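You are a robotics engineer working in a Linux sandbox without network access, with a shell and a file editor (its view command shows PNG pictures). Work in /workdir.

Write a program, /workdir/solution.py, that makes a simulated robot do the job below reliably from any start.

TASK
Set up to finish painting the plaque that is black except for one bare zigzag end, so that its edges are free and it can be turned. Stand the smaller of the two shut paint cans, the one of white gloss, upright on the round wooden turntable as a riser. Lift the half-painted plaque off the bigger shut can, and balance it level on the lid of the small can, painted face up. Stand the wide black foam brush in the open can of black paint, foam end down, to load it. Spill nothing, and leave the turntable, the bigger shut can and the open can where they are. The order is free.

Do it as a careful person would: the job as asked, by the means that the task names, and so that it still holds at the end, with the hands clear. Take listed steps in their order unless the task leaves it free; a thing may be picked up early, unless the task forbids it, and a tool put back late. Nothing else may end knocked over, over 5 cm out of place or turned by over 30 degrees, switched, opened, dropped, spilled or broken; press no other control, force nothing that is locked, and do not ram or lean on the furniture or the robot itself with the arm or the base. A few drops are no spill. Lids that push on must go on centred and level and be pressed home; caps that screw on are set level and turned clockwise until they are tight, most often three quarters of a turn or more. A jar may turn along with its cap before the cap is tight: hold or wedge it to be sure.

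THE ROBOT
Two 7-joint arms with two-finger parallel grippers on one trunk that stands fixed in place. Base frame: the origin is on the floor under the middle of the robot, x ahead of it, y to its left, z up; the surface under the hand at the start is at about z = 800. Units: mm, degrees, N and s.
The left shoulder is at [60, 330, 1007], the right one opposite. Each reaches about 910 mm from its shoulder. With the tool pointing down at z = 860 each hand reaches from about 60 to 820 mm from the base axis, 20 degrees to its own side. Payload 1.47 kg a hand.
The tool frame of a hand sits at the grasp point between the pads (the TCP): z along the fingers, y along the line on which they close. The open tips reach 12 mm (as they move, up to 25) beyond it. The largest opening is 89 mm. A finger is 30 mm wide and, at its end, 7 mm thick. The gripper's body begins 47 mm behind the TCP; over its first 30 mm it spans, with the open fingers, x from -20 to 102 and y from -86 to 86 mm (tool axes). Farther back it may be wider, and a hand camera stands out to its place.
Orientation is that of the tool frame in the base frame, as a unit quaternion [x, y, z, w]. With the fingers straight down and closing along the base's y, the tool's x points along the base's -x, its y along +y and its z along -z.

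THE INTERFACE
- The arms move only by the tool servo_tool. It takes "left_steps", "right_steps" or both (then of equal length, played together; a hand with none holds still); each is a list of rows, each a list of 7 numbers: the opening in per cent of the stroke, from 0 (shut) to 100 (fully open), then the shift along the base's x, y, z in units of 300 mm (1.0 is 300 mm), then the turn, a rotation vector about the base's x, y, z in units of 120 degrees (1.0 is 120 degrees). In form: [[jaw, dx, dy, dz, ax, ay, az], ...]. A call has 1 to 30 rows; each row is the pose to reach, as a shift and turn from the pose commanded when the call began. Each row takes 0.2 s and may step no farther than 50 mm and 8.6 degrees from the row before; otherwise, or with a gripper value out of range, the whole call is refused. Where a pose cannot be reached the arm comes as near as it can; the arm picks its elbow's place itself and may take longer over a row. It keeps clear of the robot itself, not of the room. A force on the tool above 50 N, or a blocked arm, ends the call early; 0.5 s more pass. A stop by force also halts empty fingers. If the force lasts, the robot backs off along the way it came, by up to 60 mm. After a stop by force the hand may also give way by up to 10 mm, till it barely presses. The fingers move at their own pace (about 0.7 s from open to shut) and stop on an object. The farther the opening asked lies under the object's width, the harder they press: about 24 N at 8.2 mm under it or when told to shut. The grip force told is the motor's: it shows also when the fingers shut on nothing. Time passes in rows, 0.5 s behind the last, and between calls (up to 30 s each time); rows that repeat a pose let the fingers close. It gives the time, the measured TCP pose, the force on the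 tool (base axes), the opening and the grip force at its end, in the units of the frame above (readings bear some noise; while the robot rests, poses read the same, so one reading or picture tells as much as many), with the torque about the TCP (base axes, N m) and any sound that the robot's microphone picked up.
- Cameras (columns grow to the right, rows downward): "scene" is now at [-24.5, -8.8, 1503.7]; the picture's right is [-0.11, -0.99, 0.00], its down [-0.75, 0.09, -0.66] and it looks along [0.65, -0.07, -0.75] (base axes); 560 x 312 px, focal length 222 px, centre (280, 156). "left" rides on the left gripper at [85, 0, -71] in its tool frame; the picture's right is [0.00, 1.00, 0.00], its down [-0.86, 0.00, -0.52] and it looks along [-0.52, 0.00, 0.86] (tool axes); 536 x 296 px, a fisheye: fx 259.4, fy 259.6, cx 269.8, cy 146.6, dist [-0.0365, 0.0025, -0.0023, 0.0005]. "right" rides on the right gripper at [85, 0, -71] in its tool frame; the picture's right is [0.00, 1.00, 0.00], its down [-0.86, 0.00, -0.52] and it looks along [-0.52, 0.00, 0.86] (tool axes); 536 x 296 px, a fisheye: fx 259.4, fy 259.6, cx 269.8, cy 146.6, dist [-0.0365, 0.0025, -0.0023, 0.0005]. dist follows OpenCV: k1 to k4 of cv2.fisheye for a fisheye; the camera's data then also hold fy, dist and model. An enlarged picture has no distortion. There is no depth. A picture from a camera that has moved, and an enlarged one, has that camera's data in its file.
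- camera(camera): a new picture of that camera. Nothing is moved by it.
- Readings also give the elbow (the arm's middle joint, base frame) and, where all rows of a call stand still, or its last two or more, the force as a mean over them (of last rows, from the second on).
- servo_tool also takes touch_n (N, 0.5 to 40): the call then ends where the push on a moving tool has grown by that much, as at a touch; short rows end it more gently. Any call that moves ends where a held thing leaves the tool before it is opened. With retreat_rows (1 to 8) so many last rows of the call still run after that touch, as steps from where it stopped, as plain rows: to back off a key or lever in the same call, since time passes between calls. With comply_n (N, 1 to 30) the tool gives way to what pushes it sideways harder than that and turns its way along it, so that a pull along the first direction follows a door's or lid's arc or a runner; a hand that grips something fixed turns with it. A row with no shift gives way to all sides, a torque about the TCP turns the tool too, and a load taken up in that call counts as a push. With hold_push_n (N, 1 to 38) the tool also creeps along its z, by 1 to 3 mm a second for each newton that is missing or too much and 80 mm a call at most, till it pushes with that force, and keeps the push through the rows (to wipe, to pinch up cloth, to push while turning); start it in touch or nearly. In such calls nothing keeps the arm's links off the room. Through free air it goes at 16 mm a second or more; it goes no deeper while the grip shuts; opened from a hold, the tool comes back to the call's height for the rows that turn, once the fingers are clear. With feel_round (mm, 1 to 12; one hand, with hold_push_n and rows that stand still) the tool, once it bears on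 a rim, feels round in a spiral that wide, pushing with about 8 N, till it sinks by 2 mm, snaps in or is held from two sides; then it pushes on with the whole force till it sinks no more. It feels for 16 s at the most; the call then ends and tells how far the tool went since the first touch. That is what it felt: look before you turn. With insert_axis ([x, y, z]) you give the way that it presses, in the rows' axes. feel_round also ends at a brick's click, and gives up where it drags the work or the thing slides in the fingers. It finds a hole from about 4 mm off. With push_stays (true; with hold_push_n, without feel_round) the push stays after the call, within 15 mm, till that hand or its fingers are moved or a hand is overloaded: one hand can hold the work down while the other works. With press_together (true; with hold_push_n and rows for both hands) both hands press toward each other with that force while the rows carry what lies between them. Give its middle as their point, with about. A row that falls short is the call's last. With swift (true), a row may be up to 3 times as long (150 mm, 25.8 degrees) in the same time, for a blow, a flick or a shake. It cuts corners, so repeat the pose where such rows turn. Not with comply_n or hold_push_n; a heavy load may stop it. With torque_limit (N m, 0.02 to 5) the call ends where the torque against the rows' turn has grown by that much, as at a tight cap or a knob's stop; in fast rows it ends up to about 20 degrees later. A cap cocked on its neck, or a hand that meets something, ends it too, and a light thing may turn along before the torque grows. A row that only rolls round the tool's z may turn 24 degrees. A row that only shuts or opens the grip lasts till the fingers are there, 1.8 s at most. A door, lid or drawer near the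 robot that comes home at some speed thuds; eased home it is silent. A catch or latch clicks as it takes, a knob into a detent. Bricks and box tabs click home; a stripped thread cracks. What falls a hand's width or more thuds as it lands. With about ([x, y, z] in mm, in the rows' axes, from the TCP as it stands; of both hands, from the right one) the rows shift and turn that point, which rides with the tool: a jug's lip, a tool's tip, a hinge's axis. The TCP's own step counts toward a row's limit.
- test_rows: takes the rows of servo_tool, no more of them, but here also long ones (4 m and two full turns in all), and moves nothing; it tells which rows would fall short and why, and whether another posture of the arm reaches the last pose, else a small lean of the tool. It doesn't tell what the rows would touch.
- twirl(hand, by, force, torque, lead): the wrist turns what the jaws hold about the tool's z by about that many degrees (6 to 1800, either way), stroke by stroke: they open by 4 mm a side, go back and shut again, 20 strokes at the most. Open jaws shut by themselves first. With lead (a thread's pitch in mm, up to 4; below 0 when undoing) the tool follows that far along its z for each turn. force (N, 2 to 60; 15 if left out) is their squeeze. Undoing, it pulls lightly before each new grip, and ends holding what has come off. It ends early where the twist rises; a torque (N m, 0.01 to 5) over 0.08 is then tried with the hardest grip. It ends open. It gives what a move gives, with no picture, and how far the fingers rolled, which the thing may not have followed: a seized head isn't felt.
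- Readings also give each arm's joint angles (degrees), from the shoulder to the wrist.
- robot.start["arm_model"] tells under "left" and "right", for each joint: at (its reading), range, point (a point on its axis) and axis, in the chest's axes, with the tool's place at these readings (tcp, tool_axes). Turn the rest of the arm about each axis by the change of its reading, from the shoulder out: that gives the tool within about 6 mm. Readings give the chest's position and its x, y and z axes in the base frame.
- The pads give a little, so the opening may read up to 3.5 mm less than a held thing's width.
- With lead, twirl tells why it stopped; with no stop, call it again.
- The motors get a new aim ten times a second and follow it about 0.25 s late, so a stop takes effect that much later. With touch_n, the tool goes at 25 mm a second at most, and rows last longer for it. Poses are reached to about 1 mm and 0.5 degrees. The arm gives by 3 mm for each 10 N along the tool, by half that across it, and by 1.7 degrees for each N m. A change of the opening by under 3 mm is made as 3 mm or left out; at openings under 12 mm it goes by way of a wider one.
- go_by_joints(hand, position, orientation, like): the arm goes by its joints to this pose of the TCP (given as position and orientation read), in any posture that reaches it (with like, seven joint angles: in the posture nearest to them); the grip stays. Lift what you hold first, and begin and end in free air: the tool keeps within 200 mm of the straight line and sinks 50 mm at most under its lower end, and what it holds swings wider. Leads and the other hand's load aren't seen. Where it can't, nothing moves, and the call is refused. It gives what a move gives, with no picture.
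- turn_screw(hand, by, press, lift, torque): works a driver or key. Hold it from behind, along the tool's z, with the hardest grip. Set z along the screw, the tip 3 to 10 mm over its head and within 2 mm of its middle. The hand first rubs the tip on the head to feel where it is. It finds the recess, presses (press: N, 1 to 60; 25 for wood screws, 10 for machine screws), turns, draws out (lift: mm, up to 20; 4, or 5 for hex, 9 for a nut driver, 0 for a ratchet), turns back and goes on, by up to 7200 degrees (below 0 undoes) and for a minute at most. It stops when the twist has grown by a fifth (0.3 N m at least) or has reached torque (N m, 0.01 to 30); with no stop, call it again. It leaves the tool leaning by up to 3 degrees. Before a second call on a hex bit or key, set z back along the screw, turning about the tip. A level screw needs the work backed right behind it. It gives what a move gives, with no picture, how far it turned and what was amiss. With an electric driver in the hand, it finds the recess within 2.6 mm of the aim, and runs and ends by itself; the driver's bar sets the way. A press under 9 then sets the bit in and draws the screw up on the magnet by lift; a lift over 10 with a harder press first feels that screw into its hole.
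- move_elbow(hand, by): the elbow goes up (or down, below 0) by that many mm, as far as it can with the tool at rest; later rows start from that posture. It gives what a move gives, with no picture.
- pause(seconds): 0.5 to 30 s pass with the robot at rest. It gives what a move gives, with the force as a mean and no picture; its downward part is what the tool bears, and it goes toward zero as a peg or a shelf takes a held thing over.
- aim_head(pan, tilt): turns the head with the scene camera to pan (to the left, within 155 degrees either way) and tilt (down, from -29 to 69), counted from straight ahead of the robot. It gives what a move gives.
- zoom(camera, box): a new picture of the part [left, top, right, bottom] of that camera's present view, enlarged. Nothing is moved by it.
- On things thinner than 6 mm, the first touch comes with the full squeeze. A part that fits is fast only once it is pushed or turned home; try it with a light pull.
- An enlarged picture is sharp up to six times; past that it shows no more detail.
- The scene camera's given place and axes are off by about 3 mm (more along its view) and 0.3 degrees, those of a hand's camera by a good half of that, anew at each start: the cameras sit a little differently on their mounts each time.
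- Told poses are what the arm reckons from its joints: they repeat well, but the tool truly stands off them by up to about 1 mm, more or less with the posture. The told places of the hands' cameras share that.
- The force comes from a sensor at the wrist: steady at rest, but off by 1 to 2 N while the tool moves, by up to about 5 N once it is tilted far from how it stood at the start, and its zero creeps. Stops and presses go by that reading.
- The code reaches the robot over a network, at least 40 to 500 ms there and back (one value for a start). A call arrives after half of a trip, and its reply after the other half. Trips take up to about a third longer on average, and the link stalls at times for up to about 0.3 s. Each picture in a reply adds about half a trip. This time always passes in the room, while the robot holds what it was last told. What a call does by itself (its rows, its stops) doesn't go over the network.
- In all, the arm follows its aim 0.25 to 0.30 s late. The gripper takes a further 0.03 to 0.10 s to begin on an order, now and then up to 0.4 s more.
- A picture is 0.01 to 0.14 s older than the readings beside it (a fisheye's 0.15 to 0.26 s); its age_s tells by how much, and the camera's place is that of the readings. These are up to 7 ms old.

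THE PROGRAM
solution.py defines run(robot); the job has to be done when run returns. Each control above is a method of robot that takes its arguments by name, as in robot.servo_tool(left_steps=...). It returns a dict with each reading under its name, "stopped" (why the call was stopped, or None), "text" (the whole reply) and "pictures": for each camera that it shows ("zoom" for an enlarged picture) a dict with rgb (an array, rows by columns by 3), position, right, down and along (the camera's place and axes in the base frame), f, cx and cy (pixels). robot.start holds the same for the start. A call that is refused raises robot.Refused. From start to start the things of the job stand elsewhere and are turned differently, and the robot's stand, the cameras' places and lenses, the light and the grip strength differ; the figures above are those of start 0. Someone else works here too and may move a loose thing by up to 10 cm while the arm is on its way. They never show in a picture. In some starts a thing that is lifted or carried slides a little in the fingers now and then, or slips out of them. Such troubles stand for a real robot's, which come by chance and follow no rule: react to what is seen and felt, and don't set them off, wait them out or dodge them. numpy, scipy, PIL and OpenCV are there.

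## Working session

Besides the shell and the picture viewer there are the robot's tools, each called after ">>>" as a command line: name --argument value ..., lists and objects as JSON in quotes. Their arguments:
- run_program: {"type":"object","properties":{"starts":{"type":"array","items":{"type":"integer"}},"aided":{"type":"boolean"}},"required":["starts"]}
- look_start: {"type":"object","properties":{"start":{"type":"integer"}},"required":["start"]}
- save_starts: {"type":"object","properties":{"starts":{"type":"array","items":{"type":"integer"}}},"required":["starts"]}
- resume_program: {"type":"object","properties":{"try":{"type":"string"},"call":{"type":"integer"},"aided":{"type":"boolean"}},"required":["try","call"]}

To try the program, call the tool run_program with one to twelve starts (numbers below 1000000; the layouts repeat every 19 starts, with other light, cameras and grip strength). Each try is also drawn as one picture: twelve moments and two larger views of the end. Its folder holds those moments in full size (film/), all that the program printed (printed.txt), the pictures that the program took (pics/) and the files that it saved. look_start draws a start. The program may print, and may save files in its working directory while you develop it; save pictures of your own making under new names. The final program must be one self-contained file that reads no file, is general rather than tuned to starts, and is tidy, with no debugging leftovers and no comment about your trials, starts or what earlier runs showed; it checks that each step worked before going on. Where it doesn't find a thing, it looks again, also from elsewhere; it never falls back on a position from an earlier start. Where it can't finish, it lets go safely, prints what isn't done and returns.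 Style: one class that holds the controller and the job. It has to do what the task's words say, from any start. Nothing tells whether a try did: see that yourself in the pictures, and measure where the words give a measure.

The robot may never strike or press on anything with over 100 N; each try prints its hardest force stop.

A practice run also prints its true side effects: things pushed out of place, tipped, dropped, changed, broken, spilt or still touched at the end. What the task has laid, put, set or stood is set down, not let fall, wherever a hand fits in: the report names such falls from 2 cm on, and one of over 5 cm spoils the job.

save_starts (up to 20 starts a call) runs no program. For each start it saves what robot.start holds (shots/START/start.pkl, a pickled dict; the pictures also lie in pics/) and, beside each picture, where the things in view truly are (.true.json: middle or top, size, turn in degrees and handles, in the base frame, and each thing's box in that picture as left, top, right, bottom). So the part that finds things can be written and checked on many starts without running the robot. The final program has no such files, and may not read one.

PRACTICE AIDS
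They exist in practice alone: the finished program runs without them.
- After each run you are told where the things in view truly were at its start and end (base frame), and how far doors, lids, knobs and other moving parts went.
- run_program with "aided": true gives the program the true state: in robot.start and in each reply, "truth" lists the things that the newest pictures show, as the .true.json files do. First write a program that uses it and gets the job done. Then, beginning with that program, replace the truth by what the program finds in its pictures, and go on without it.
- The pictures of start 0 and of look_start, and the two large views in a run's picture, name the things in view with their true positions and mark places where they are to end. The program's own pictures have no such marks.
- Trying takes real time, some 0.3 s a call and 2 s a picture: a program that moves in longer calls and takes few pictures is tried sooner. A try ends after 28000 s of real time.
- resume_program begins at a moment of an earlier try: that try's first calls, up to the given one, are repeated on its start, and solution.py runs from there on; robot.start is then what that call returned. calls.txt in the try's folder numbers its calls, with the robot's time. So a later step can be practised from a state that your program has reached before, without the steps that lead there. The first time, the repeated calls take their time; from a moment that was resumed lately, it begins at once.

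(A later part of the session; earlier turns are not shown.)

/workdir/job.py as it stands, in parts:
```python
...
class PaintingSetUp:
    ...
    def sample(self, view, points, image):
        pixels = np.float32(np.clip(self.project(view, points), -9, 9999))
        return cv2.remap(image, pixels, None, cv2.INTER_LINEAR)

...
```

```bash
cd /workdir && sed -n 520,1020p solution.py
```

```text
    def find_plaque(self, view, near, half=ROUND_ABOUT, yaws=range(0, 360, 6), least=0.2):
        """The plaque's middle, at the height of near, and the bearing of its bare end."""
        def shape(u, v):
            u, v = -u, abs(v) - PLAQUE_HALF[1] - side_face
            return [("dark", True, (abs(u - 40) < 110) & (v < 0)),
                    ("warm", True, (abs(u + 150) < 20) & (v < 0)),
                    ("plain", False, (abs(u) < 160) & (abs(v + 6) < 6)),
                    ("dark", False, (abs(u) < 160) & (abs(v - 6) < 6)),
                    ("plain", False, (abs(abs(u) - 165) < 12) & (v < 0)),
                    ("plain", True, (abs(abs(u) - 189) < 12) & (v < 0))]

        side_face = PLAQUE_HALF[2] / 2
        _, centre, yaw = self.match(view, near, half, 5, shape, 215, yaws)
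        eye = view["position"] - centre
        side_face = PLAQUE_HALF[2] * abs(eye @ heading(yaw + 90)) / eye[2]
        score, centre, yaw = self.match(view, centre, 20, 1.5, shape, 215, yaw + np.arange(-4, 5))
        return (centre, yaw) if score > least else None

    def match_rings(self, view, near, half, inner, outer):
        """Score and middle of the best set of edges that run in level rings of these radii."""
        step = 1.0 if np.max(half) < 150 else 1.5
        grid = self.plane(near, np.add(half, outer + 6), step)
        seen = cv2.erode(self.sample(view, grid, view["seen"]), np.ones((7, 7)))
        grey = cv2.GaussianBlur(self.sample(view, grid, view["grey"]), (0, 0), 0.8)
        slope = (np.gradient(grey, axis=1) + 1j * np.gradient(grey, axis=0)) / step
        edges = seen * slope ** 2 / (abs(slope) ** 2 + 0.015 ** 2)
        offsets = self.plane(0 * UP, outer + 6, step) @ [1, 1j, 0]
        ring = (abs(offsets) > inner) & (abs(offsets) < outer)
        kernel = ring * np.exp(2j * np.angle(offsets)) / ring.sum()
        score = sum(cv2.filter2D(np.float32(part(edges)), -1, np.float32(part(kernel)))
                    for part in (np.real, np.imag))
        return float(score.max()), self.peak(grid, score)

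    def find_lid(self, view, near, half=ROUND_ABOUT, least=0.54):
        """The middle of the small can's lid, at the height of near."""
        score, centre = self.match_rings(view, near, half, 24, SMALL_RADIUS + 1)
        return centre if score > least else None

    def find_clutter(self, view, near):
        """Points on the brush pot, with room for what leans in it, and on the rinsing tub."""
        clouds, mouth = [np.empty((0, 3))], (self.paint, BIG_RADIUS)
        for radius, rim, least, room in ((40, 105, 0.45, (70, 215)), (50, 95, 0.3, (53, 95))):
            self.blank_out(view, np.array([mouth[0] + (mouth[1] + 4) * heading(angle) - drop * UP
                                           for angle in range(0, 360, 20) for drop in (0, 20)]))
            score, centre = self.match_rings(view, at_height(near, TABLE + rim), 250,
                                             radius - 6, radius + 3)
            if score > least:
                mouth = (centre, radius)
                clouds.append(self.cylinder(centre, room[0], TABLE + room[1]))
        return np.vstack(clouds)

    def find_mouth(self, view):
        """The open can's mouth in a close view, where the paint may glare: by its rim."""
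        score, centre = self.match_rings(view, self.paint, 130, 42, BIG_RADIUS + 1.5)
        return centre if score > 0.4 else None

    def match_brush(self, view, centre, half, yaws, foam=0, axes=np.eye(3)):
        """The middle of the brush's handle in a plane and the way from there to its foam.

        foam is how far to either side the foam must look black. With none, the handle
        alone is matched, for the foam may glare.
        """
        def shape(u, v):
            head = ("dark", True, (abs(u - HANDLE_HALF - 32) < 27) & (abs(v) < foam))
            u, v = abs(u) - HANDLE_HALF, abs(v)
            handle = [("pale", True, (u < 0) & (v < 4.5)),
                      ("pale", False, (u < 0) & (abs(v - 11) < 4.5)),
                      ("pale", True, (abs(u + 18) < 18) & (v < 4.5)),
                      ("pale", False, (abs(u - 10) < 10) & (v < 4.5))]
            return handle + [head] if foam else handle

        _, centre, yaw = self.match(view, centre, half, 3, shape, 132, yaws, axes)
        score, centre, yaw = self.match(view, centre, 12, 1, shape, 132,
                                        yaw + np.arange(-4, 4.1, 0.5), axes)
        return (centre, axes @ heading(yaw)) if score > 0.25 else None

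    def find_brush(self, view, near, half=ROUND_ABOUT):
        """The brush where it would be if it lay flat on the table."""
        view = dict(view, seen=view["seen"].copy())
        self.blank_out(view, self.slab(*self.plaque))
        return self.match_brush(view, at_height(near, TABLE + 8), half, range(0, 360, 5), foam=33)

    def seek(self, finder, hand, near, spots=5):
        """Take one look after another until the finder finds its thing, else give None."""
        finds = (finder(view, spot) for view, spot in self.looks(hand, near, spots))
        return next((found for found in finds if found is not None), None)

    def survey(self):
        """Find the plaque and the things that stay where they are."""
        ahead = np.array([600.0, 0, TABLE])
        self.turntable = self.seek(self.find_turntable, "right", ahead - [0, 200, 0])
        self.paint = self.seek(self.find_paint, "left", ahead + [150, 200, 0])
        self.plaque = self.seek(
            lambda view, spot: self.find_plaque(view, at_height(spot, PLAQUE_FROM)),
            "left", ahead - [200, 0, 0])
        for name, found in (("turntable", self.turntable), ("open can", self.paint),
                            ("plaque", self.plaque)):
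            if found is None:
                raise RuntimeError(f"the {name} is not to be seen")
        self.big_can = self.plaque[0]
        self.park()
        left = ahead + [0, 450, 0]
        self.clutter = self.find_clutter(self.look_head(left, 520), left)
        self.brush = self.seek(self.find_brush, "left", ahead + [0, 130, 0], spots=2)

    # ---------------------------------------------------------------- the small can

    def can_grasp(self, lid):
        """The gap left and the tool's axes for the roomiest grasp of the can from above."""
        obstacles = self.obstacles(self.plaque)

        def rate(yaw):
            spheres = self.hand_spheres(lid - CAN_GRIP * UP, frame(-UP, heading(yaw)), WIDE)
            return min(25, self.clearance(obstacles, spheres, 130 * UP))

        yaw = max(range(-180, 61, 15), key=lambda yaw: rate(yaw) - abs(yaw + 90) / 30)
        return rate(yaw), frame(-UP, heading(yaw))

    def hover_over_can(self, view, spot):
        """Find the can in a view, hold the hand over it, and give its lid as seen from there."""
        lid = self.find_lid(view, self.turntable + SMALL_HEIGHT * UP, 80)
        if lid is None:
            lid = self.find_lid(view, at_height(spot, TABLE + SMALL_HEIGHT), least=0.46)
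        for _ in range(LOOKS):
            if lid is None or self.posture("right", lid + 125 * UP, self.can_grasp(lid)[1]) is None:
                return None
            self.jaw["right"] = WIDE
            self.approach("right", lid + 125 * UP, self.can_grasp(lid)[1])
            before, lid = lid, self.find_lid(self.look_hand("right"), lid, 120)
            if lid is not None and apart(lid, before) < 15:
                self.small_can = lid
                return lid
        return None

    def carry_can(self, lid):
        gap, axes = self.can_grasp(lid)
        if gap < 3:
            raise RuntimeError("there is no room for the hand round the small can")
        grasp = lid - CAN_GRIP * UP
        self.move({"right": (lid + 35 * UP, axes)})
        self.move({"right": (grasp, axes)}, step=8, touch_n=6)
        self.take(["right"], 2 * SMALL_RADIUS - 1)

        goal = self.turntable + (SMALL_HEIGHT - CAN_GRIP) * UP
        obstacles = self.obstacles(self.plaque)
        for z in goal[2] + np.array([35, 70, 105]):
            start = at_height(grasp, z)
            spheres = np.vstack([self.hand_spheres(start, axes, WIDE),
                                 [*start - 5 * UP, SMALL_RADIUS + 8]])
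            if self.clearance(obstacles, spheres, at_height(goal, z) - start) > min(gap, 15) - 3:
                break
        self.move({"right": (start, axes)}, step=25)
        self.move({"right": (at_height(goal, z), axes)})
        self.move({"right": (goal + 25 * UP, axes)}, step=25)
        if not self.servo({"right": (goal - 12 * UP, axes)}, step=3, touch_n=3.5):
            raise RuntimeError("the can did not come down on the turntable")
        self.release(["right"])
        self.withdraw(["right"])

    def stand_can(self):
        """Stand the small can on the turntable, drawing the plaque aside if that covers it."""
        view = self.look_down("right", self.turntable, 380)
        centre = view and self.find_turntable(view, self.turntable, 130)
        if centre is not None:
            self.turntable = centre
        near = self.small_can if self.small_can is not None else self.big_can - [0, 350, 0]
        lid = self.seek(self.hover_over_can, "right", near, spots=2)
        if lid is not None and self.can_grasp(lid)[0] > 8:
            return self.carry_can(lid)

        self.park(["right"])
        self.take_plaque(["left"])
        home, held = self.plaque, self.taken["left"]
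        aside = -PLAQUE_DRAW * held[1][:, 2]
        try:
            self.plaque = (home[0] + aside, home[1])
            self.move({"left": (held[0] + aside + 1.5 * UP, held[1])}, step=15)
            lid = self.seek(self.hover_over_can, "right", near)
            if lid is None:
                raise RuntimeError("the small can is not to be seen")
            self.carry_can(lid)
        finally:
            self.ran(self.clear_hands, ["right"])
            self.servo({"left": held}, step=15)
            self.plaque = home
            self.let_go(["left"])

    def can_stands(self):
        """Whether the head sees the can's lid level over the middle of the turntable."""
        view = self.look_head(self.turntable + 30 * UP, 300)
        centre = self.find_turntable(view, self.turntable, 60)
        lid = self.find_lid(view, self.turntable + SMALL_HEIGHT * UP, 80)
        if lid is None or centre is None:
            return False
        self.small_can = lid
        return apart(lid, centre) < 18

    # ---------------------------------------------------------------- the plaque

    @staticmethod
    def plaque_ends(hands, centre, yaw, out=PLAQUE_GRIP, toe=0.0):
        """Level poses at the plaque's ends, with the left wrist turned in by toe."""
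        goals = {}
        for hand in hands:
            way = heading(yaw) * np.sign(heading(yaw)[1]) * SIDE[hand]
            axes = frame(-way, np.array([-1.0, 0, 0]))
            goals[hand] = (centre + out * way, turn((toe if hand == "left" else -10) * UP) @ axes)
        return goals

    def see_plaque(self, near, yaw, least=0.2):
        view = self.look_head(near, 330)
        return self.find_plaque(view, near, 130, yaw + np.arange(-36, 37, 6), least)

    def take_plaque(self, hands, toe=0.0):
        """Slide the open fingers over the plaque's ends and shut them."""
        for look in range(LOOKS):
            before, seen = self.plaque, self.see_plaque(*self.plaque)
            if seen is None:
                raise RuntimeError("the plaque is not where it can be taken")
            self.plaque = seen
            if look and apart(seen[0], before[0]) < 10:
                break
            for hand, pose in self.plaque_ends(hands, *seen, PLAQUE_CLEAR, toe).items():
                self.jaw[hand] = 50.0
                self.approach(hand, *pose)
        self.move(self.plaque_ends(hands, *self.plaque, toe=toe), step=8, touch_n=6)
        self.take(hands, 2 * PLAQUE_HALF[2])

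    def balance_plaque(self):
        """Lift the plaque by both ends and set it down with its middle over the small can."""
        goal, yaw = at_height(self.small_can, PLAQUE_TO), self.plaque[1]
        obstacles = cKDTree(self.cylinder(self.paint, BIG_RADIUS, PAINT_RIM))

        def room(toe):
            pose = self.plaque_ends(["left"], goal, yaw, toe=toe)["left"]
            return min(20, self.clearance(obstacles, self.hand_spheres(*pose, 50.0)))

        self.take_plaque(HANDS, max((0.0, 10.0, 20.0), key=room))
        centre, yaw = self.plaque
        high = goal + 25 * UP
        self.move(self.shifted(HANDS, (high[2] - centre[2]) * UP), step=15)
        self.move(self.shifted(HANDS, high - at_height(centre, high[2])), step=25)
        seen = self.see_plaque(high, yaw, least=0.12)
        if seen is not None and 9 < apart(seen[0], high) < 50:
            self.move(self.shifted(HANDS, high - seen[0]), step=15)
        self.move(self.shifted(HANDS, -13 * UP), step=8)
        if not self.servo(self.shifted(HANDS, -22 * UP), step=2, touch_n=3):
            raise RuntimeError("the plaque did not come down on the small can")
        self.release(HANDS)
        self.plaque = (goal, yaw)
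        self.withdraw(HANDS)

    def plaque_balanced(self):
        """Whether the head sees the plaque at the height and place of the can's lid."""
        goal = at_height(self.small_can, PLAQUE_TO)
        seen = self.see_plaque(goal, self.plaque[1])
        return seen is not None and apart(seen[0], goal) < 15

    # ---------------------------------------------------------------- the brush

    def measure_brush(self, view, spot):
        """Find the brush in a view, then fix its handle in space from two views of the hand."""
        rough = self.find_brush(view, spot)
        if rough is None:
            return None
        target = rough[0] + 30 * rough[1]
        pose = self.viewpoint("left", target, 30 * self.homeward("left", target) + 390 * UP)
        if pose is None:
            return None
        normals, crossing, pull = [], np.zeros((3, 3)), np.zeros(3)
        for side in (-70, 70):
            self.jaw["left"] = WIDE
            self.approach("left", pose[0] + side * np.cross(UP, rough[1]), pose[1])
            view = self.look_hand("left")
            seen = self.match_brush(view, rough[0], 60, bearing(rough[1]) + np.arange(-30, 31, 5))
            if seen is None:
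                return None
            eye = view["position"]
            ray = unit(seen[0] - HANDLE_HALF * seen[1] - eye)
            normals.append(unit(np.cross(ray, seen[1])))
            crossing += np.eye(3) - np.outer(ray, ray)
            pull += eye - ray * (ray @ eye)
        way = unit(np.cross(*normals))
        way *= np.sign(way @ seen[1])
        middle = np.linalg.solve(crossing, pull) + HANDLE_HALF * way
        if abs(way[2]) > 0.6 or not -10 < middle[2] - TABLE < 90:
            return None
        return (seen[0], seen[1]) if middle[2] < TABLE + 15 else (middle, way)

    def brush_grasps(self, brush, plaque):
        """Ways to take the handle, best first: merit, the tool's pose, the reach to the foam."""
        middle, way = brush
        obstacles = self.obstacles(plaque, with_small_can=True)
        foam = [[*middle + along * way + across * unit(np.cross(UP, way)), 10]
                for along, across in product((76, 101, 131), (-30, 0, 30))]
        headroom = self.clearance(cKDTree(self.slab(*plaque)), np.array(foam), 150 * UP)
        square = frame(way * way[2] - UP, -way)
        grasps = []
        for along, tilt in product((-44, -34, -24, -14, -4), (0, 12, -12, -24)):
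            axes = turn(tilt * square[:, 1]) @ square
            position = middle + along * way - axes @ PINCH
            gap = self.clearance(obstacles, self.hand_spheres(position, axes, 35.0), 150 * UP)
            merit = min(gap, headroom, 20) - abs(along + 24) / 10 - abs(tilt) / 4
            grasps.append((merit, position, axes, BRUSH_TIP - along))
        return sorted(grasps, key=lambda grasp: -grasp[0])

    def dip_poses(self, way, reach, azimuth, lean):
        """Tool poses with the foam over the mouth, just through it, and on the can's floor."""
        out, entry = heading(azimuth), min(lean, 12)
        slant = UP + np.tan(np.radians(entry)) * out
        poses = []
        for tip, angle in ((self.paint + 40 * slant, entry), (self.paint - 72 * slant, entry),
                           (at_height(self.paint - 20 * out, PAINT_FLOOR), lean)):
            down = -UP * np.cos(np.radians(angle)) - out * np.sin(np.radians(angle))
            axes = frame(down, np.cross(out, UP)) @ frame(way, np.array([0, 1.0, 0])).T
            poses.append((tip - axes @ (PINCH + reach * way), axes))
        return poses

    def plan_dip(self, way, reach):
        """The plainest dip that leaves the arm room, for a tip at way and reach in tool axes."""
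        obstacles = self.obstacles(self.plaque, with_small_can=True)
        straight = bearing(-self.homeward("left", self.paint))
        choices = product((24, 18, 12, 6), (0, 12, -12, 24, -24, 36, -36))
        for lean, swing in sorted(choices, key=lambda choice: abs(choice[1]) - 3 * choice[0]):
            poses = self.dip_poses(way, reach, straight + swing, lean)
            if self.clearance(obstacles, self.hand_spheres(*poses[-1], 11.0)[1:9]) < 10:
                continue
            first = self.posture("left", *poses[0])
            last = None if first is None else self.inverse("left", *poses[-1], first)
            if last is None or min(first[3], last[3]) < 42:
                continue
            arm = self.arm_spheres("left", last)
            if min(self.clearance(obstacles, arm), (arm[:, 2] - arm[:, 3]).min() - TABLE) > 20:
                return poses
        return None

    def take_brush(self):
        """Pick the brush up by its handle. Gives the way and reach to its tip, in tool axes."""
        near = self.brush[0] if self.brush is not None else self.paint - [200, 0, 0]
        brush = self.seek(self.measure_brush, "left", near)
        if brush is None:
            raise RuntimeError("the wide brush is not to be seen")
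        self.brush = brush
        for merit, position, axes, reach in self.brush_grasps(brush, self.plaque):
            if (merit > -6 and self.posture("left", position + 100 * UP, axes) is not None
                    and self.plan_dip(axes.T @ brush[1], reach) is not None):
                break
        else:
            raise RuntimeError("there is no room for the hand round the brush")
        self.approach("left", position + 140 * UP, axes)
        seen = self.match_brush(self.look_hand("left"), brush[0], 40, range(-20, 21, 5),
                                axes=frame(UP - brush[1] * brush[1][2], brush[1]))
        if seen is None or apart(seen[0], brush[0]) > 20 or seen[1] @ brush[1] < 0.99:
            raise RuntimeError("the brush has moved")
        aside = (seen[0] + (BRUSH_TIP - reach) * seen[1] - position) @ axes[:, 1]
        position = position + aside * axes[:, 1]
        self.jaw["left"] = 35.0
        self.move({"left": (position + 35 * UP, axes)}, step=20)
        if self.servo({"left": (position - 10 * UP, axes)}, step=3, touch_n=4):
            if self.pose("left")[0][2] > position[2] + 7:
                raise RuntimeError("the fingers met something beside the brush")
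            self.servo(self.shifted(["left"], 2.5 * UP))
        self.take(["left"], 11.0)
        self.move(self.shifted(["left"], 60 * UP), step=20)
        return axes.T @ brush[1], reach

    def watch_dip(self):
        """Bring the right hand's camera to see the hanging brush and the open can from aside."""
        target, side = self.paint + 100 * UP, bearing(self.pose("left")[1][:, 1])
        for back in (15, 30, 45, 60):
            pose = self.viewpoint("right", target, 380 * heading(side - back) + 250 * UP)
            if pose is not None:
                self.jaw["right"] = WIDE
                return self.approach("right", *pose)
        raise RuntimeError("the other hand cannot get a view of the brush")

    def brush_in_hand(self, view, reach):
        """The way and the reach to the tip of the held brush as a view has it, in tool axes."""
        position, axes = self.pose("left")
        pinch = position + axes @ PINCH
        seen = self.match_brush(view, pinch, 70, range(-90, 91, 5), 8,
                                frame(axes[:, 1], -axes[:, 0]))
        if seen is None:
            raise RuntimeError("the brush is not to be seen in the hand")
        tip = seen[0] + BRUSH_TIP * seen[1] - pinch
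        measured = np.linalg.norm(tip)
        return axes.T @ unit(tip), measured if abs(measured - reach) > 8 else reach

    def load_brush(self):
        """Take the brush by its handle and lower it, foam first, to the floor of the open can."""
        rough = self.find_paint(self.look_head(self.paint, 300), self.paint, 130)
        self.paint = self.paint if rough is None else rough
        view = self.look_down("left", self.paint, 330)
        mouth = view and self.find_mouth(view)
        if mouth is None:
            raise RuntimeError("the open can is not to be seen from the hand")
        self.paint = mouth

        way, reach = self.take_brush()
        for look in range(2 * LOOKS):
            poses = self.plan_dip(way, reach)
            if poses is None:
                raise RuntimeError("the arm has no room to dip the brush")
            self.approach("left", *poses[0])
            if not look:
                self.watch_dip()
            view = self.look_hand("right")
            tip, mouth = reach * way, self.find_paint(view, self.paint, 130)
            way, reach = self.brush_in_hand(view, reach)
            if mouth is not None and apart(mouth, self.paint) > 15:
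                self.paint = mouth
            elif np.linalg.norm(reach * way - tip) < 10:
                break
        else:
            raise RuntimeError("the brush does not keep still in the fingers")
        self.move({"left": poses[1]}, step=8, touch_n=3.5)
        self.servo({"left": poses[2]}, step=4, touch_n=3.5)
        self.release(["left"])
        self.withdraw(["left"])

    def brush_stands(self):
        """Whether the head sees the handle lean out of the open can's mouth, to any side."""
        view = self.look_head(self.paint, 220)
        mouth = self.find_paint(view, self.paint, 40)
        mouth = self.paint if mouth is None else mouth
        handles = [mouth + 38 * heading(side) + np.outer(np.arange(0, 70, 4), way)
                   for side, lean in product(range(0, 360, 4), range(10, 41, 4))
                   for way in [unit(UP + np.tan(np.radians(lean)) * heading(side))]]
        wood = cv2.erode(view["pale"], np.ones((3, 3)))
        return self.sample(view, np.array(handles), wood).mean(1).max() > 0.6

    # ---------------------------------------------------------------- the job

    def clear_hands(self, hands=HANDS):
        """Put back what is held and park, the idle hands first."""
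        holding = [hand for hand in hands if hand in self.taken]
        for group in ([hand for hand in hands if hand not in holding], holding):
            self.let_go(group)
            self.park(group)

    def ran(self, step, *arguments):
        """Run a step. Tells whether it came to its end, and prints what stopped it if not."""
        try:
            step(*arguments)
        except (RuntimeError, self.robot.Refused) as trouble:
            print(f"{step.__name__}: {trouble}")
            return False
        return True

    def attempt(self, step, check):
        """Do a step until its check passes, clearing the hands after each go."""
        for _ in range(GOES):
            self.ran(step)
            if not any(self.ran(self.clear_hands) for _ in range(GOES)):
                raise RuntimeError("the hands cannot be got clear")
            if check():
                return True
        return False

    def brush_goes_first(self):
        """Whether the plaque is less in the brush's way now than when on the turntable."""
        if self.brush is None:
            return False
        later = (at_height(self.turntable, PLAQUE_TO), self.plaque[1])
        now, then = (self.brush_grasps(self.brush, plaque)[0][0] for plaque in (self.plaque, later))
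        return now >= then - 1

    def set_up(self, done):
        """The three steps, each marked in done once it is seen to hold."""
        self.park()
        self.survey()
        self.park()
        if self.brush_goes_first():
            done["brush"] = self.attempt(self.load_brush, self.brush_stands)
        done["can"] = self.attempt(self.stand_can, self.can_stands)
        if done["can"]:
            done["plaque"] = self.attempt(self.balance_plaque, self.plaque_balanced)
        if not (done["brush"] and self.brush_stands()):
            done["brush"] = self.attempt(self.load_brush, self.brush_stands)
            done["plaque"] = done["plaque"] and self.plaque_balanced()

    def work(self):
        done = dict.fromkeys(FAULTS, False)
        if not self.ran(self.set_up, done):
            self.ran(self.clear_hands)
        for part, fault in FAULTS.items():
            if not done[part]:
                print(f"not done: {fault}")


def run(robot):
    PaintingSetUp(robot).work()
```

```bash
cd /workdir && python3 -c "
import random
used=[777518,319961,925549,448327,861635,923196,813796,661892,38006,581700,312008,810006]
lay=sorted(s%19 for s in used); print(lay)
rest=[k for k in range(19) if k not in lay]; print(rest)
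random.seed(20251225)
more=random.sample(sorted(set(lay)),12-len(rest))
print([random.randrange(1000,52000)*19+k for k in rest+more])
"; ls runs | tail -30; cat t11.py
```

```text
[0, 1, 2, 3, 4, 5, 6, 7, 8, 9, 15, 17]
[10, 11, 12, 13, 14, 16, 18]
[553727, 846746, 976574, 668661, 677573, 945361, 366965, 587975, 198018, 812183, 147892, 248014]
017_start101
017_start104
017_start105
017_start106
017_start107
017_start108
017_start109
017_start110
017_start111
017_start112
017_start113
017_start114
018_start312008
018_start319961
018_start38006
018_start448327
018_start581700
018_start661892
018_start777518
018_start810006
018_start813796
018_start861635
018_start923196
018_start925549
019_start10
019_start13
019_start15
019_start16
019_start2
019_start4
import cv2,glob,mont,sys,numpy as np
ims=[]
for d in sorted(glob.glob(f'runs/{sys.argv[1]}*')):
    im=cv2.imread(sorted(glob.glob(d+'/film/*.png'))[-1]); h,w=im.shape[:2]
    o=cv2.resize(im[int(h*.42):,int(w*.25):int(w*.9)],(480,240),interpolation=cv2.INTER_AREA if w>700 else cv2.INTER_CUBIC); cv2.putText(o,d.split('start')[1],(5,20),0,.6,(0,0,255),2); ims.append(o)
print(im.shape); mont.mont(ims,3,w=480,h=240)
```

>>> run_program --starts '[553727,846746,976574,668661,677573,945361,366965,587975,198018,812183,147892,248014]'

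```text
start 553727: the program ran to its end; ended at 220 s after 135 calls; force stops 0; side effects: none; picture: runs/020_start553727/film.png
truly, at the start (base frame, mm): white enamel can middle [243.0, -309.0, 836.0], turned 134.0 degrees; turntable top [584.0, -239.0, 857.0], turned -90.0 degrees; half-painted plaque middle [330.0, 20.0, 921.0], turned -90.0 degrees; white enamel can lid middle [243.0, -309.0, 872.0], turned 134.0 degrees; wide foam brush middle [559.0, 259.0, 808.0], turned 67.0 degrees; black enamel can middle [779.0, 111.0, 854.0], turned -117.0 degrees; varnish can middle [330.0, 20.0, 854.0], turned -90.0 degrees; turntable tray middle [584.0, -239.0, 851.0], turned to -0.0 degrees (shut 0.0, open 360.0)
truly, at the end (base frame, mm): white enamel can middle [583.0, -235.0, 893.0], turned 135.0 degrees; turntable top [584.0, -239.0, 857.0], turned -90.0 degrees; half-painted plaque middle [582.0, -235.0, 942.0], turned -90.0 degrees; wide foam brush middle [814.0, 102.0, 905.0], turned 163.0 degrees; black enamel can middle [779.0, 111.0, 854.0], turned -117.0 degrees; lid middle [550.0, 730.0, 1035.0], turned -50.0 degrees; paint can key middle [350.0, 548.0, 803.0], turned -90.0 degrees; stir stick middle [260.0, 550.0, 802.0], turned -90.0 degrees; narrow foam brush middle [525.0, 529.0, 919.0], turned 90.0 degrees; spirits bottle middle [550.0, 730.0, 921.0], turned -50.0 degrees; brush pot middle [525.0, 565.0, 852.0], turned -90.0 degrees; sanding block middle [300.0, -900.0, 815.0], turned -90.0 degrees; bare plaque middle [535.0, -720.0, 809.0], turned -88.0 degrees
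truly, parts that move: turntable tray turns from 0 (shut) to 360 (open) degrees: -0 at the start, -0 to -0 on the way, -0 at the end; left table drawer slides from 0 (shut) to 320 (open) mm: 0 at the start, 0 to 0 on the way, 0 at the end; middle table drawer slides from 0 (shut) to 320 (open) mm: 0 at the start, 0 to 0 on the way, 0 at the end; right table drawer slides from 0 (shut) to 320 (open) mm: 0 at the start, 0 to 0 on the way, 0 at the end

start 846746: the program ran to its end; ended at 255 s after 144 calls; force stops 0; side effects: none; picture: runs/020_start846746/film.png
truly, at the start (base frame, mm): white enamel can middle [309.0, -586.0, 836.0], turned -109.0 degrees; turntable top [584.0, -289.0, 857.0], turned -90.0 degrees; half-painted plaque middle [330.0, -30.0, 921.0], turned -90.0 degrees; white enamel can lid middle [309.0, -586.0, 872.0], turned -109.0 degrees; wide foam brush middle [545.0, -51.0, 808.0], turned -122.0 degrees; black enamel can middle [917.0, 225.0, 854.0], turned -50.0 degrees; varnish can middle [330.0, -30.0, 854.0], turned -90.0 degrees; turntable tray middle [584.0, -289.0, 851.0], turned to -0.0 degrees (shut 0.0, open 360.0); wide foam brush head middle [501.0, -122.0, 811.0]
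truly, at the end (base frame, mm): white enamel can middle [584.0, -287.0, 893.0], turned -109.0 degrees; turntable top [584.0, -289.0, 857.0], turned -89.0 degrees; half-painted plaque middle [584.0, -289.0, 942.0], turned -90.0 degrees; wide foam brush middle [953.0, 220.0, 905.0], turned 173.0 degrees; black enamel can middle [917.0, 225.0, 854.0], turned -50.0 degrees; lid middle [550.0, 680.0, 1035.0], turned -50.0 degrees; spirits bottle middle [550.0, 680.0, 921.0], turned -50.0 degrees; paint can key middle [350.0, 498.0, 803.0], turned -90.0 degrees; stir stick middle [260.0, 500.0, 802.0], turned -90.0 degrees; narrow foam brush middle [525.0, 479.0, 919.0], turned 90.0 degrees; brush pot middle [525.0, 515.0, 852.0], turned -90.0 degrees; bare plaque middle [535.0, -770.0, 809.0], turned -88.0 degrees; sanding block middle [300.0, -950.0, 815.0], turned -90.0 degrees
truly, parts that move: turntable tray turns from 0 (shut) to 360 (open) degrees: -0 at the start, -0 to 1.1 on the way, 1.1 at the end; left table drawer slides from 0 (shut) to 320 (open) mm: 0 at the start, 0 to 0 on the way, 0 at the end; middle table drawer slides from 0 (shut) to 320 (open) mm: 0 at the start, 0 to 0 on the way, 0 at the end; desk fan vanes turns from 0 (shut) to 180 (open) degrees: 0 at the start, 0 to 0 on the way, 0 at the end; desk fan speed dial turns from 0 (shut) to 120 (open) degrees: 0 at the start, 0 to 0 on the way, 0 at the end; right table drawer slides from 0 (shut) to 320 (open) mm: 0 at the start, 0 to 0 on the way, 0 at the end

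start 976574: the program ran to its end; ended at 219 s after 141 calls; force stops 0; side effects: none; picture: runs/020_start976574/film.png
truly, at the start (base frame, mm): white enamel can middle [276.0, -379.0, 836.0], turned -20.0 degrees; turntable top [584.0, -289.0, 857.0], turned -90.0 degrees; half-painted plaque middle [330.0, -30.0, 921.0], turned -90.0 degrees; white enamel can lid middle [276.0, -379.0, 872.0], turned -20.0 degrees; wide foam brush middle [519.0, 133.0, 808.0], turned 9.0 degrees; black enamel can middle [767.0, 121.0, 854.0], turned 144.0 degrees; varnish can middle [330.0, -30.0, 854.0], turned -90.0 degrees; turntable tray middle [584.0, -289.0, 851.0], turned to -0.0 degrees (shut 0.0, open 360.0)
truly, at the end (base frame, mm): white enamel can middle [584.0, -287.0, 893.0], turned -20.0 degrees; turntable top [584.0, -289.0, 857.0], turned -90.0 degrees; half-painted plaque middle [586.0, -290.0, 942.0], turned -90.0 degrees; wide foam brush middle [802.0, 112.0, 904.0], turned 165.0 degrees; black enamel can middle [767.0, 121.0, 854.0], turned 144.0 degrees; spirits bottle middle [550.0, 680.0, 921.0], turned -50.0 degrees; paint can key middle [350.0, 498.0, 803.0], turned -90.0 degrees; stir stick middle [260.0, 500.0, 802.0], turned -90.0 degrees; narrow foam brush middle [525.0, 479.0, 919.0], turned 90.0 degrees; brush pot middle [525.0, 515.0, 852.0], turned -90.0 degrees; bare plaque middle [535.0, -770.0, 809.0], turned -88.0 degrees; sanding block middle [300.0, -950.0, 815.0], turned -90.0 degrees
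truly, parts that move: turntable tray turns from 0 (shut) to 360 (open) degrees: -0 at the start, -0 to 0.1 on the way, 0 at the end; right table drawer slides from 0 (shut) to 320 (open) mm: 0 at the start, 0 to 0 on the way, 0 at the end; middle table drawer slides from 0 (shut) to 320 (open) mm: 0 at the start, 0 to 0 on the way, 0 at the end; left table drawer slides from 0 (shut) to 320 (open) mm: 0 at the start, 0 to 0 on the way, 0 at the end

start 668661: the program ran to its end; ended at 219 s after 135 calls; force stops 0; side effects: none; picture: runs/020_start668661/film.png
truly, at the start (base frame, mm): white enamel can middle [453.0, -415.0, 836.0], turned -20.0 degrees; turntable top [634.0, -239.0, 857.0], turned -90.0 degrees; half-painted plaque middle [380.0, 20.0, 921.0], turned -90.0 degrees; white enamel can lid middle [453.0, -415.0, 872.0], turned -20.0 degrees; wide foam brush middle [562.0, 286.0, 808.0], turned 107.0 degrees; black enamel can middle [777.0, 38.0, 854.0], turned -14.0 degrees; varnish can middle [380.0, 20.0, 854.0], turned -90.0 degrees
truly, at the end (base frame, mm): white enamel can middle [631.0, -240.0, 893.0], turned -21.0 degrees; turntable top [634.0, -239.0, 857.0], turned -91.0 degrees; half-painted plaque middle [628.0, -241.0, 942.0], turned -90.0 degrees; wide foam brush middle [809.0, 22.0, 905.0], turned 155.0 degrees; black enamel can middle [777.0, 38.0, 854.0], turned -14.0 degrees; lid middle [600.0, 730.0, 1035.0], turned -50.0 degrees; stir stick middle [310.0, 550.0, 802.0], turned -90.0 degrees; paint can key middle [400.0, 548.0, 803.0], turned -90.0 degrees; narrow foam brush middle [575.0, 529.0, 919.0], turned 90.0 degrees; spirits bottle middle [600.0, 730.0, 921.0], turned -50.0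 degrees; sanding block middle [350.0, -900.0, 815.0], turned -90.0 degrees; brush pot middle [575.0, 565.0, 852.0], turned -90.0 degrees; bare plaque middle [585.0, -720.0, 809.0], turned -88.0 degrees
truly, parts that move: left table drawer slides from 0 (shut) to 320 (open) mm: 0 at the start, 0 to 0 on the way, 0 at the end; turntable tray turns from 0 (shut) to 360 (open) degrees: -0 at the start, -1.3 to -0 on the way, -1.3 at the end; middle table drawer slides from 0 (shut) to 320 (open) mm: 0 at the start, 0 to 0 on the way, 0 at the end; right table drawer slides from 0 (shut) to 320 (open) mm: 0 at the start, 0 to 0 on the way, 0 at the end

start 677573: the program ran to its end; ended at 219 s after 144 calls; force stops 0; side effects: none; picture: runs/020_start677573/film.png
truly, at the start (base frame, mm): white enamel can middle [261.0, -455.0, 836.0], turned -10.0 degrees; turntable top [584.0, -289.0, 857.0], turned -90.0 degrees; half-painted plaque middle [330.0, -30.0, 921.0], turned -90.0 degrees; white enamel can lid middle [261.0, -455.0, 872.0], turned -10.0 degrees; wide foam brush middle [488.0, 83.0, 808.0], turned 145.0 degrees; black enamel can middle [823.0, 146.0, 854.0], turned -4.0 degrees; varnish can middle [330.0, -30.0, 854.0], turned -90.0 degrees; wide foam brush head middle [420.0, 131.0, 811.0]; middle table drawer middle [411.0, -150.0, 701.0], slid to 0.0 (shut 0.0, open 320.0)
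truly, at the end (base frame, mm): white enamel can middle [588.0, -287.0, 893.0], turned -11.0 degrees; turntable top [584.0, -289.0, 857.0], turned -90.0 degrees; half-painted plaque middle [589.0, -291.0, 942.0], turned -90.0 degrees; wide foam brush middle [857.0, 136.0, 904.0], turned 165.0 degrees; black enamel can middle [823.0, 146.0, 854.0], turned -4.0 degrees; lid middle [550.0, 680.0, 1035.0], turned -50.0 degrees; spirits bottle middle [550.0, 680.0, 921.0], turned -50.0 degrees; paint can key middle [350.0, 498.0, 803.0], turned -90.0 degrees; stir stick middle [260.0, 500.0, 802.0], turned -90.0 degrees; narrow foam brush middle [525.0, 479.0, 919.0], turned 90.0 degrees; brush pot middle [525.0, 515.0, 852.0], turned -90.0 degrees; bare plaque middle [535.0, -770.0, 809.0], turned -88.0 degrees; sanding block middle [300.0, -950.0, 815.0], turned -90.0 degrees
truly, parts that move: middle table drawer slides from 0 (shut) to 320 (open) mm: 0 at the start, 0 to 0 on the way, 0 at the end; left table drawer slides from 0 (shut) to 320 (open) mm: 0 at the start, 0 to 0 on the way, 0 at the end; turntable tray turns from 0 (shut) to 360 (open) degrees: -0 at the start, -0.1 to -0 on the way, -0.1 at the end; right table drawer slides from 0 (shut) to 320 (open) mm: 0 at the start, 0 to 0 on the way, 0 at the end

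start 945361: the program ran to its end; ended at 204 s after 135 calls; force stops 0; side effects: none; picture: runs/020_start945361/film.png
truly, at the start (base frame, mm): white enamel can middle [359.0, -493.0, 836.0], turned 108.0 degrees; turntable top [584.0, -239.0, 857.0], turned -90.0 degrees; half-painted plaque middle [330.0, 20.0, 921.0], turned -90.0 degrees; white enamel can lid middle [359.0, -493.0, 872.0], turned 108.0 degrees; wide foam brush middle [634.0, 138.0, 808.0], turned 25.0 degrees; black enamel can middle [866.0, 185.0, 854.0], turned -152.0 degrees; varnish can middle [330.0, 20.0, 854.0], turned -90.0 degrees; turntable tray middle [584.0, -239.0, 851.0], turned to -0.0 degrees (shut 0.0, open 360.0); middle table drawer middle [411.0, -100.0, 701.0], slid to 0.0 (shut 0.0, open 320.0)
truly, at the end (base frame, mm): white enamel can middle [585.0, -241.0, 893.0], turned 112.0 degrees; turntable top [584.0, -239.0, 857.0], turned -90.0 degrees; half-painted plaque middle [587.0, -244.0, 942.0], turned -90.0 degrees; wide foam brush middle [902.0, 182.0, 904.0], turned 173.0 degrees; black enamel can middle [866.0, 185.0, 854.0], turned -152.0 degrees; lid middle [550.0, 730.0, 1035.0], turned -50.0 degrees; paint can key middle [350.0, 548.0, 803.0], turned -90.0 degrees; stir stick middle [260.0, 550.0, 802.0], turned -90.0 degrees; narrow foam brush middle [525.0, 529.0, 919.0], turned 90.0 degrees; spirits bottle middle [550.0, 730.0, 921.0], turned -50.0 degrees; brush pot middle [525.0, 565.0, 852.0], turned -90.0 degrees; sanding block middle [300.0, -900.0, 815.0], turned -90.0 degrees; bare plaque middle [535.0, -720.0, 809.0], turned -88.0 degrees
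truly, parts that move: turntable tray turns from 0 (shut) to 360 (open) degrees: -0 at the start, -0 to 0.4 on the way, 0.4 at the end; middle table drawer slides from 0 (shut) to 320 (open) mm: 0 at the start, 0 to 0 on the way, 0 at the end; left table drawer slides from 0 (shut) to 320 (open) mm: 0 at the start, 0 to 0 on the way, 0 at the end; right table drawer slides from 0 (shut) to 320 (open) mm: 0 at the start, 0 to 0 on the way, 0 at the end

start 366965: the program ran to its end; ended at 201 s after 135 calls; force stops 0; side effects: none; picture: runs/020_start366965/film.png
truly, at the start (base frame, mm): white enamel can middle [436.0, -378.0, 836.0], turned 40.0 degrees; turntable top [584.0, -189.0, 857.0], turned -90.0 degrees; half-painted plaque middle [330.0, 70.0, 921.0], turned -90.0 degrees; white enamel can lid middle [436.0, -378.0, 872.0], turned 40.0 degrees; wide foam brush middle [576.0, 281.0, 808.0], turned -48.0 degrees; black enamel can middle [773.0, 237.0, 854.0], turned 28.0 degrees; varnish can middle [330.0, 70.0, 854.0], turned -90.0 degrees; turntable tray middle [584.0, -189.0, 851.0], turned to -0.0 degrees (shut 0.0, open 360.0); painting turntable middle [584.0, -189.0, 819.0], turned -90.0 degrees; wide foam brush head middle [632.0, 219.0, 811.0]
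truly, at the end (base frame, mm): white enamel can middle [583.0, -187.0, 893.0], turned 40.0 degrees; half-painted plaque middle [579.0, -185.0, 942.0], turned -90.0 degrees; white enamel can lid middle [583.0, -187.0, 929.0], turned 40.0 degrees; wide foam brush middle [809.0, 236.0, 904.0], turned 175.0 degrees; black enamel can middle [773.0, 237.0, 854.0], turned 28.0 degrees; lid middle [550.0, 780.0, 1035.0], turned -50.0 degrees; stir stick middle [260.0, 600.0, 802.0], turned -90.0 degrees; paint can key middle [350.0, 598.0, 803.0], turned -90.0 degrees; narrow foam brush middle [525.0, 579.0, 919.0], turned 90.0 degrees; sanding block middle [300.0, -850.0, 815.0], turned -90.0 degrees; spirits bottle middle [550.0, 780.0, 921.0], turned -50.0 degrees; brush pot middle [525.0, 615.0, 852.0], turned -90.0 degrees; bare plaque middle [535.0, -670.0, 809.0], turned -88.0 degrees; rinsing tub middle [575.0, 495.0, 847.0], turned -90.0 degrees
truly, parts that move: turntable tray turns from 0 (shut) to 360 (open) degrees: -0 at the start, -0 to 0.5 on the way, 0.5 at the end; left table drawer slides from 0 (shut) to 320 (open) mm: 0 at the start, 0 to 0 on the way, 0 at the end; middle table drawer slides from 0 (shut) to 320 (open) mm: 0 at the start, 0 to 0 on the way, 0 at the end

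start 587975: the program ran to its end; ended at 238 s after 141 calls; force stops 0; side effects: none; picture: runs/020_start587975/film.png
truly, at the start (base frame, mm): white enamel can middle [227.0, -456.0, 836.0], turned -53.0 degrees; turntable top [584.0, -289.0, 857.0], turned -90.0 degrees; half-painted plaque middle [330.0, -30.0, 921.0], turned -90.0 degrees; white enamel can lid middle [227.0, -456.0, 872.0], turned -53.0 degrees; wide foam brush middle [491.0, 300.0, 808.0], turned 145.0 degrees; black enamel can middle [843.0, 359.0, 854.0], turned 147.0 degrees; turntable tray middle [584.0, -289.0, 851.0], turned to -0.0 degrees (shut 0.0, open 360.0); varnish can middle [330.0, -30.0, 854.0], turned -90.0 degrees; middle table drawer middle [410.0, -150.0, 701.0], slid to 0.0 (shut 0.0, open 320.0)
truly, at the end (base frame, mm): white enamel can middle [588.0, -288.0, 893.0], turned -56.0 degrees; turntable top [584.0, -289.0, 857.0], turned -90.0 degrees; half-painted plaque middle [588.0, -291.0, 942.0], turned -90.0 degrees; wide foam brush middle [879.0, 359.0, 905.0], turned -178.0 degrees; black enamel can middle [843.0, 359.0, 854.0], turned 147.0 degrees; lid middle [550.0, 680.0, 1035.0], turned -50.0 degrees; spirits bottle middle [550.0, 680.0, 921.0], turned -50.0 degrees; paint can key middle [350.0, 498.0, 803.0], turned -90.0 degrees; stir stick middle [260.0, 500.0, 802.0], turned -90.0 degrees; narrow foam brush middle [525.0, 479.0, 919.0], turned 90.0 degrees; brush pot middle [525.0, 515.0, 852.0], turned -90.0 degrees; bare plaque middle [535.0, -770.0, 809.0], turned -88.0 degrees; sanding block middle [300.0, -950.0, 815.0], turned -90.0 degrees
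truly, parts that move: turntable tray turns from 0 (shut) to 360 (open) degrees: -0 at the start, -0.3 to 0.1 on the way, -0.3 at the end; middle table drawer slides from 0 (shut) to 320 (open) mm: 0 at the start, 0 to 0 on the way, 0 at the end; desk fan vanes turns from 0 (shut) to 180 (open) degrees: 0 at the start, 0 to 0 on the way, 0 at the end; desk fan speed dial turns from 0 (shut) to 120 (open) degrees: 0 at the start, 0 to 0 on the way, 0 at the end; right table drawer slides from 0 (shut) to 320 (open) mm: 0 at the start, 0 to 0 on the way, 0 at the end; left table drawer slides from 0 (shut) to 320 (open) mm: 0 at the start, 0 to 0 on the way, 0 at the end

start 198018: the program ran to its end; ended at 200 s after 135 calls; force stops 0; side effects: none; picture: runs/020_start198018/film.png
truly, at the start (base frame, mm): white enamel can middle [345.0, -580.0, 836.0], turned 34.0 degrees; turntable top [634.0, -239.0, 857.0], turned -90.0 degrees; half-painted plaque middle [380.0, 20.0, 921.0], turned -90.0 degrees; white enamel can lid middle [345.0, -580.0, 872.0], turned 34.0 degrees; wide foam brush middle [634.0, 52.0, 809.0], turned -82.0 degrees; black enamel can middle [841.0, 406.0, 854.0], turned 153.0 degrees; varnish can middle [380.0, 20.0, 854.0], turned -90.0 degrees
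truly, at the end (base frame, mm): white enamel can middle [633.0, -241.0, 893.0], turned 34.0 degrees; turntable top [634.0, -239.0, 857.0], turned -90.0 degrees; half-painted plaque middle [630.0, -240.0, 942.0], turned -90.0 degrees; wide foam brush middle [878.0, 407.0, 905.0], turned -175.0 degrees; black enamel can middle [841.0, 406.0, 854.0], turned 153.0 degrees; lid middle [600.0, 730.0, 1035.0], turned -50.0 degrees; stir stick middle [310.0, 550.0, 802.0], turned -90.0 degrees; paint can key middle [400.0, 548.0, 803.0], turned -90.0 degrees; narrow foam brush middle [575.0, 529.0, 919.0], turned 90.0 degrees; spirits bottle middle [600.0, 730.0, 921.0], turned -50.0 degrees; sanding block middle [350.0, -900.0, 815.0], turned -90.0 degrees; brush pot middle [575.0, 565.0, 852.0], turned -90.0 degrees; bare plaque middle [585.0, -720.0, 809.0], turned -88.0 degrees
truly, parts that move: left table drawer slides from 0 (shut) to 320 (open) mm: 0 at the start, 0 to 0 on the way, 0 at the end; turntable tray turns from 0 (shut) to 360 (open) degrees: 0.1 at the start, -0.6 to 0.1 on the way, -0.4 at the end; middle table drawer slides from 0 (shut) to 320 (open) mm: 0 at the start, 0 to 0 on the way, 0 at the end; desk fan vanes turns from 0 (shut) to 180 (open) degrees: 0 at the start, 0 to 0 on the way, 0 at the end; desk fan speed dial turns from 0 (shut) to 120 (open) degrees: 0 at the start, 0 to 0 on the way, 0 at the end; right table drawer slides from 0 (shut) to 320 (open) mm: 0 at the start, 0 to 0 on the way, 0 at the end

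start 812183: the program ran to its end; ended at 262 s after 173 calls; force stops 0; side effects: none; picture: runs/020_start812183/film.png
truly, at the start (base frame, mm): white enamel can middle [310.0, -218.0, 836.0], turned -87.0 degrees; turntable top [584.0, -289.0, 857.0], turned -90.0 degrees; half-painted plaque middle [330.0, -30.0, 921.0], turned -90.0 degrees; white enamel can lid middle [310.0, -218.0, 872.0], turned -87.0 degrees; wide foam brush middle [508.0, 26.0, 808.0], turned 31.0 degrees; black enamel can middle [860.0, 275.0, 854.0], turned -54.0 degrees; varnish can middle [330.0, -30.0, 854.0], turned -90.0 degrees; wide foam brush head middle [579.0, 69.0, 811.0]
truly, at the end (base frame, mm): white enamel can middle [585.0, -286.0, 893.0], turned -87.0 degrees; half-painted plaque middle [586.0, -289.0, 942.0], turned -90.0 degrees; wide foam brush middle [896.0, 280.0, 905.0], turned -172.0 degrees; black enamel can middle [860.0, 275.0, 854.0], turned -54.0 degrees; spirits bottle middle [550.0, 680.0, 921.0], turned -50.0 degrees; paint can key middle [350.0, 498.0, 803.0], turned -90.0 degrees; stir stick middle [260.0, 500.0, 802.0], turned -90.0 degrees; narrow foam brush middle [525.0, 479.0, 919.0], turned 90.0 degrees; brush pot middle [525.0, 515.0, 852.0], turned -90.0 degrees; bare plaque middle [535.0, -770.0, 809.0], turned -88.0 degrees; sanding block middle [300.0, -950.0, 815.0], turned -90.0 degrees
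truly, parts that move: turntable tray turns from 0 (shut) to 360 (open) degrees: -0 at the start, -0.1 to -0 on the way, -0.1 at the end; right table drawer slides from 0 (shut) to 320 (open) mm: 0 at the start, 0 to 0 on the way, 0 at the end; middle table drawer slides from 0 (shut) to 320 (open) mm: 0 at the start, 0 to 0 on the way, 0 at the end; left table drawer slides from 0 (shut) to 320 (open) mm: 0 at the start, 0 to 0 on the way, 0 at the end; desk fan vanes turns from 0 (shut) to 180 (open) degrees: 0 at the start, 0 to 0 on the way, 0 at the end; desk fan speed dial turns from 0 (shut) to 120 (open) degrees: 0 at the start, 0 to 0 on the way, 0 at the end

start 147892: the program ran to its end; ended at 312 s after 208 calls; force stops 0; side effects: none; picture: runs/020_start147892/film.png
truly, at the start (base frame, mm): white enamel can middle [304.0, -180.0, 836.0], turned 40.0 degrees; turntable top [584.0, -289.0, 857.0], turned -90.0 degrees; half-painted plaque middle [330.0, -30.0, 921.0], turned -90.0 degrees; white enamel can lid middle [304.0, -180.0, 872.0], turned 40.0 degrees; wide foam brush middle [541.0, -32.0, 808.0], turned -118.0 degrees; black enamel can middle [845.0, 97.0, 854.0], turned -152.0 degrees; turntable tray middle [584.0, -289.0, 851.0], turned to -0.0 degrees (shut 0.0, open 360.0); varnish can middle [330.0, -30.0, 854.0], turned -90.0 degrees; wide foam brush head middle [502.0, -106.0, 811.0]; middle table drawer middle [410.0, -150.0, 701.0], slid to 0.0 (shut 0.0, open 320.0)
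truly, at the end (base frame, mm): white enamel can middle [584.0, -285.0, 893.0], turned 40.0 degrees; turntable top [584.0, -289.0, 857.0], turned -90.0 degrees; half-painted plaque middle [582.0, -285.0, 942.0], turned -90.0 degrees; wide foam brush middle [879.0, 87.0, 903.0], turned 164.0 degrees; black enamel can middle [845.0, 97.0, 854.0], turned -152.0 degrees; lid middle [550.0, 680.0, 1035.0], turned -50.0 degrees; spirits bottle middle [550.0, 680.0, 921.0], turned -50.0 degrees; paint can key middle [350.0, 498.0, 803.0], turned -90.0 degrees; stir stick middle [260.0, 500.0, 802.0], turned -90.0 degrees; narrow foam brush middle [525.0, 479.0, 919.0], turned 90.0 degrees; brush pot middle [525.0, 515.0, 852.0], turned -90.0 degrees; bare plaque middle [535.0, -770.0, 809.0], turned -88.0 degrees; sanding block middle [300.0, -950.0, 815.0], turned -90.0 degrees
truly, parts that move: turntable tray turns from 0 (shut) to 360 (open) degrees: -0 at the start, -0 to 0.2 on the way, 0.2 at the end; middle table drawer slides from 0 (shut) to 320 (open) mm: 0 at the start, 0 to 0 on the way, 0 at the end; right table drawer slides from 0 (shut) to 320 (open) mm: 0 at the start, 0 to 0 on the way, 0 at the end; left table drawer slides from 0 (shut) to 320 (open) mm: 0 at the start, 0 to 0 on the way, 0 at the end
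load_brush: it slipped out of the fingers

start 248014: the program ran to its end; ended at 301 s after 167 calls; force stops 0; side effects: none; picture: runs/020_start248014/film.png
truly, at the start (base frame, mm): white enamel can middle [350.0, -238.0, 836.0], turned 53.0 degrees; turntable top [634.0, -289.0, 857.0], turned -90.0 degrees; half-painted plaque middle [380.0, -30.0, 921.0], turned -90.0 degrees; white enamel can lid middle [350.0, -238.0, 872.0], turned 53.0 degrees; wide foam brush middle [616.0, 237.0, 808.0], turned 57.0 degrees; black enamel can middle [832.0, 166.0, 854.0], turned -107.0 degrees; varnish can middle [380.0, -30.0, 854.0], turned -90.0 degrees; turntable tray middle [634.0, -289.0, 851.0], turned to -0.0 degrees (shut 0.0, open 360.0); painting turntable middle [634.0, -289.0, 819.0], turned -90.0 degrees
truly, at the end (base frame, mm): white enamel can middle [636.0, -285.0, 893.0], turned 53.0 degrees; turntable top [634.0, -289.0, 857.0], turned -90.0 degrees; half-painted plaque middle [639.0, -290.0, 942.0], turned -90.0 degrees; wide foam brush middle [867.0, 158.0, 904.0], turned 168.0 degrees; black enamel can middle [832.0, 166.0, 854.0], turned -107.0 degrees; lid middle [600.0, 680.0, 1035.0], turned -50.0 degrees; stir stick middle [310.0, 500.0, 802.0], turned -90.0 degrees; paint can key middle [400.0, 498.0, 803.0], turned -90.0 degrees; spirits bottle middle [600.0, 680.0, 921.0], turned -50.0 degrees; narrow foam brush middle [575.0, 479.0, 919.0], turned 90.0 degrees; brush pot middle [575.0, 515.0, 852.0], turned -90.0 degrees; sanding block middle [350.0, -950.0, 815.0], turned -90.0 degrees
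truly, parts that move: turntable tray turns from 0 (shut) to 360 (open) degrees: -0 at the start, -0.2 to -0 on the way, -0.2 at the end; left table drawer slides from 0 (shut) to 320 (open) mm: 0 at the start, 0 to 0 on the way, 0 at the end; middle table drawer slides from 0 (shut) to 320 (open) mm: 0 at the start, 0 to 0 on the way, 0 at the end; right table drawer slides from 0 (shut) to 320 (open) mm: 0 at the start, 0 to 0 on the way, 0 at the end
```

```bash
cd /workdir && python3 t11.py 020 && cat runs/020_start*/printed.txt; grep -n -i -E "left the tool|slip|stopp" runs/020_start147892/calls.txt | head; cmp solution.py sol_018.py && echo same
```

```text
(400, 640, 3)
load_brush: it slipped out of the fingers
same
```

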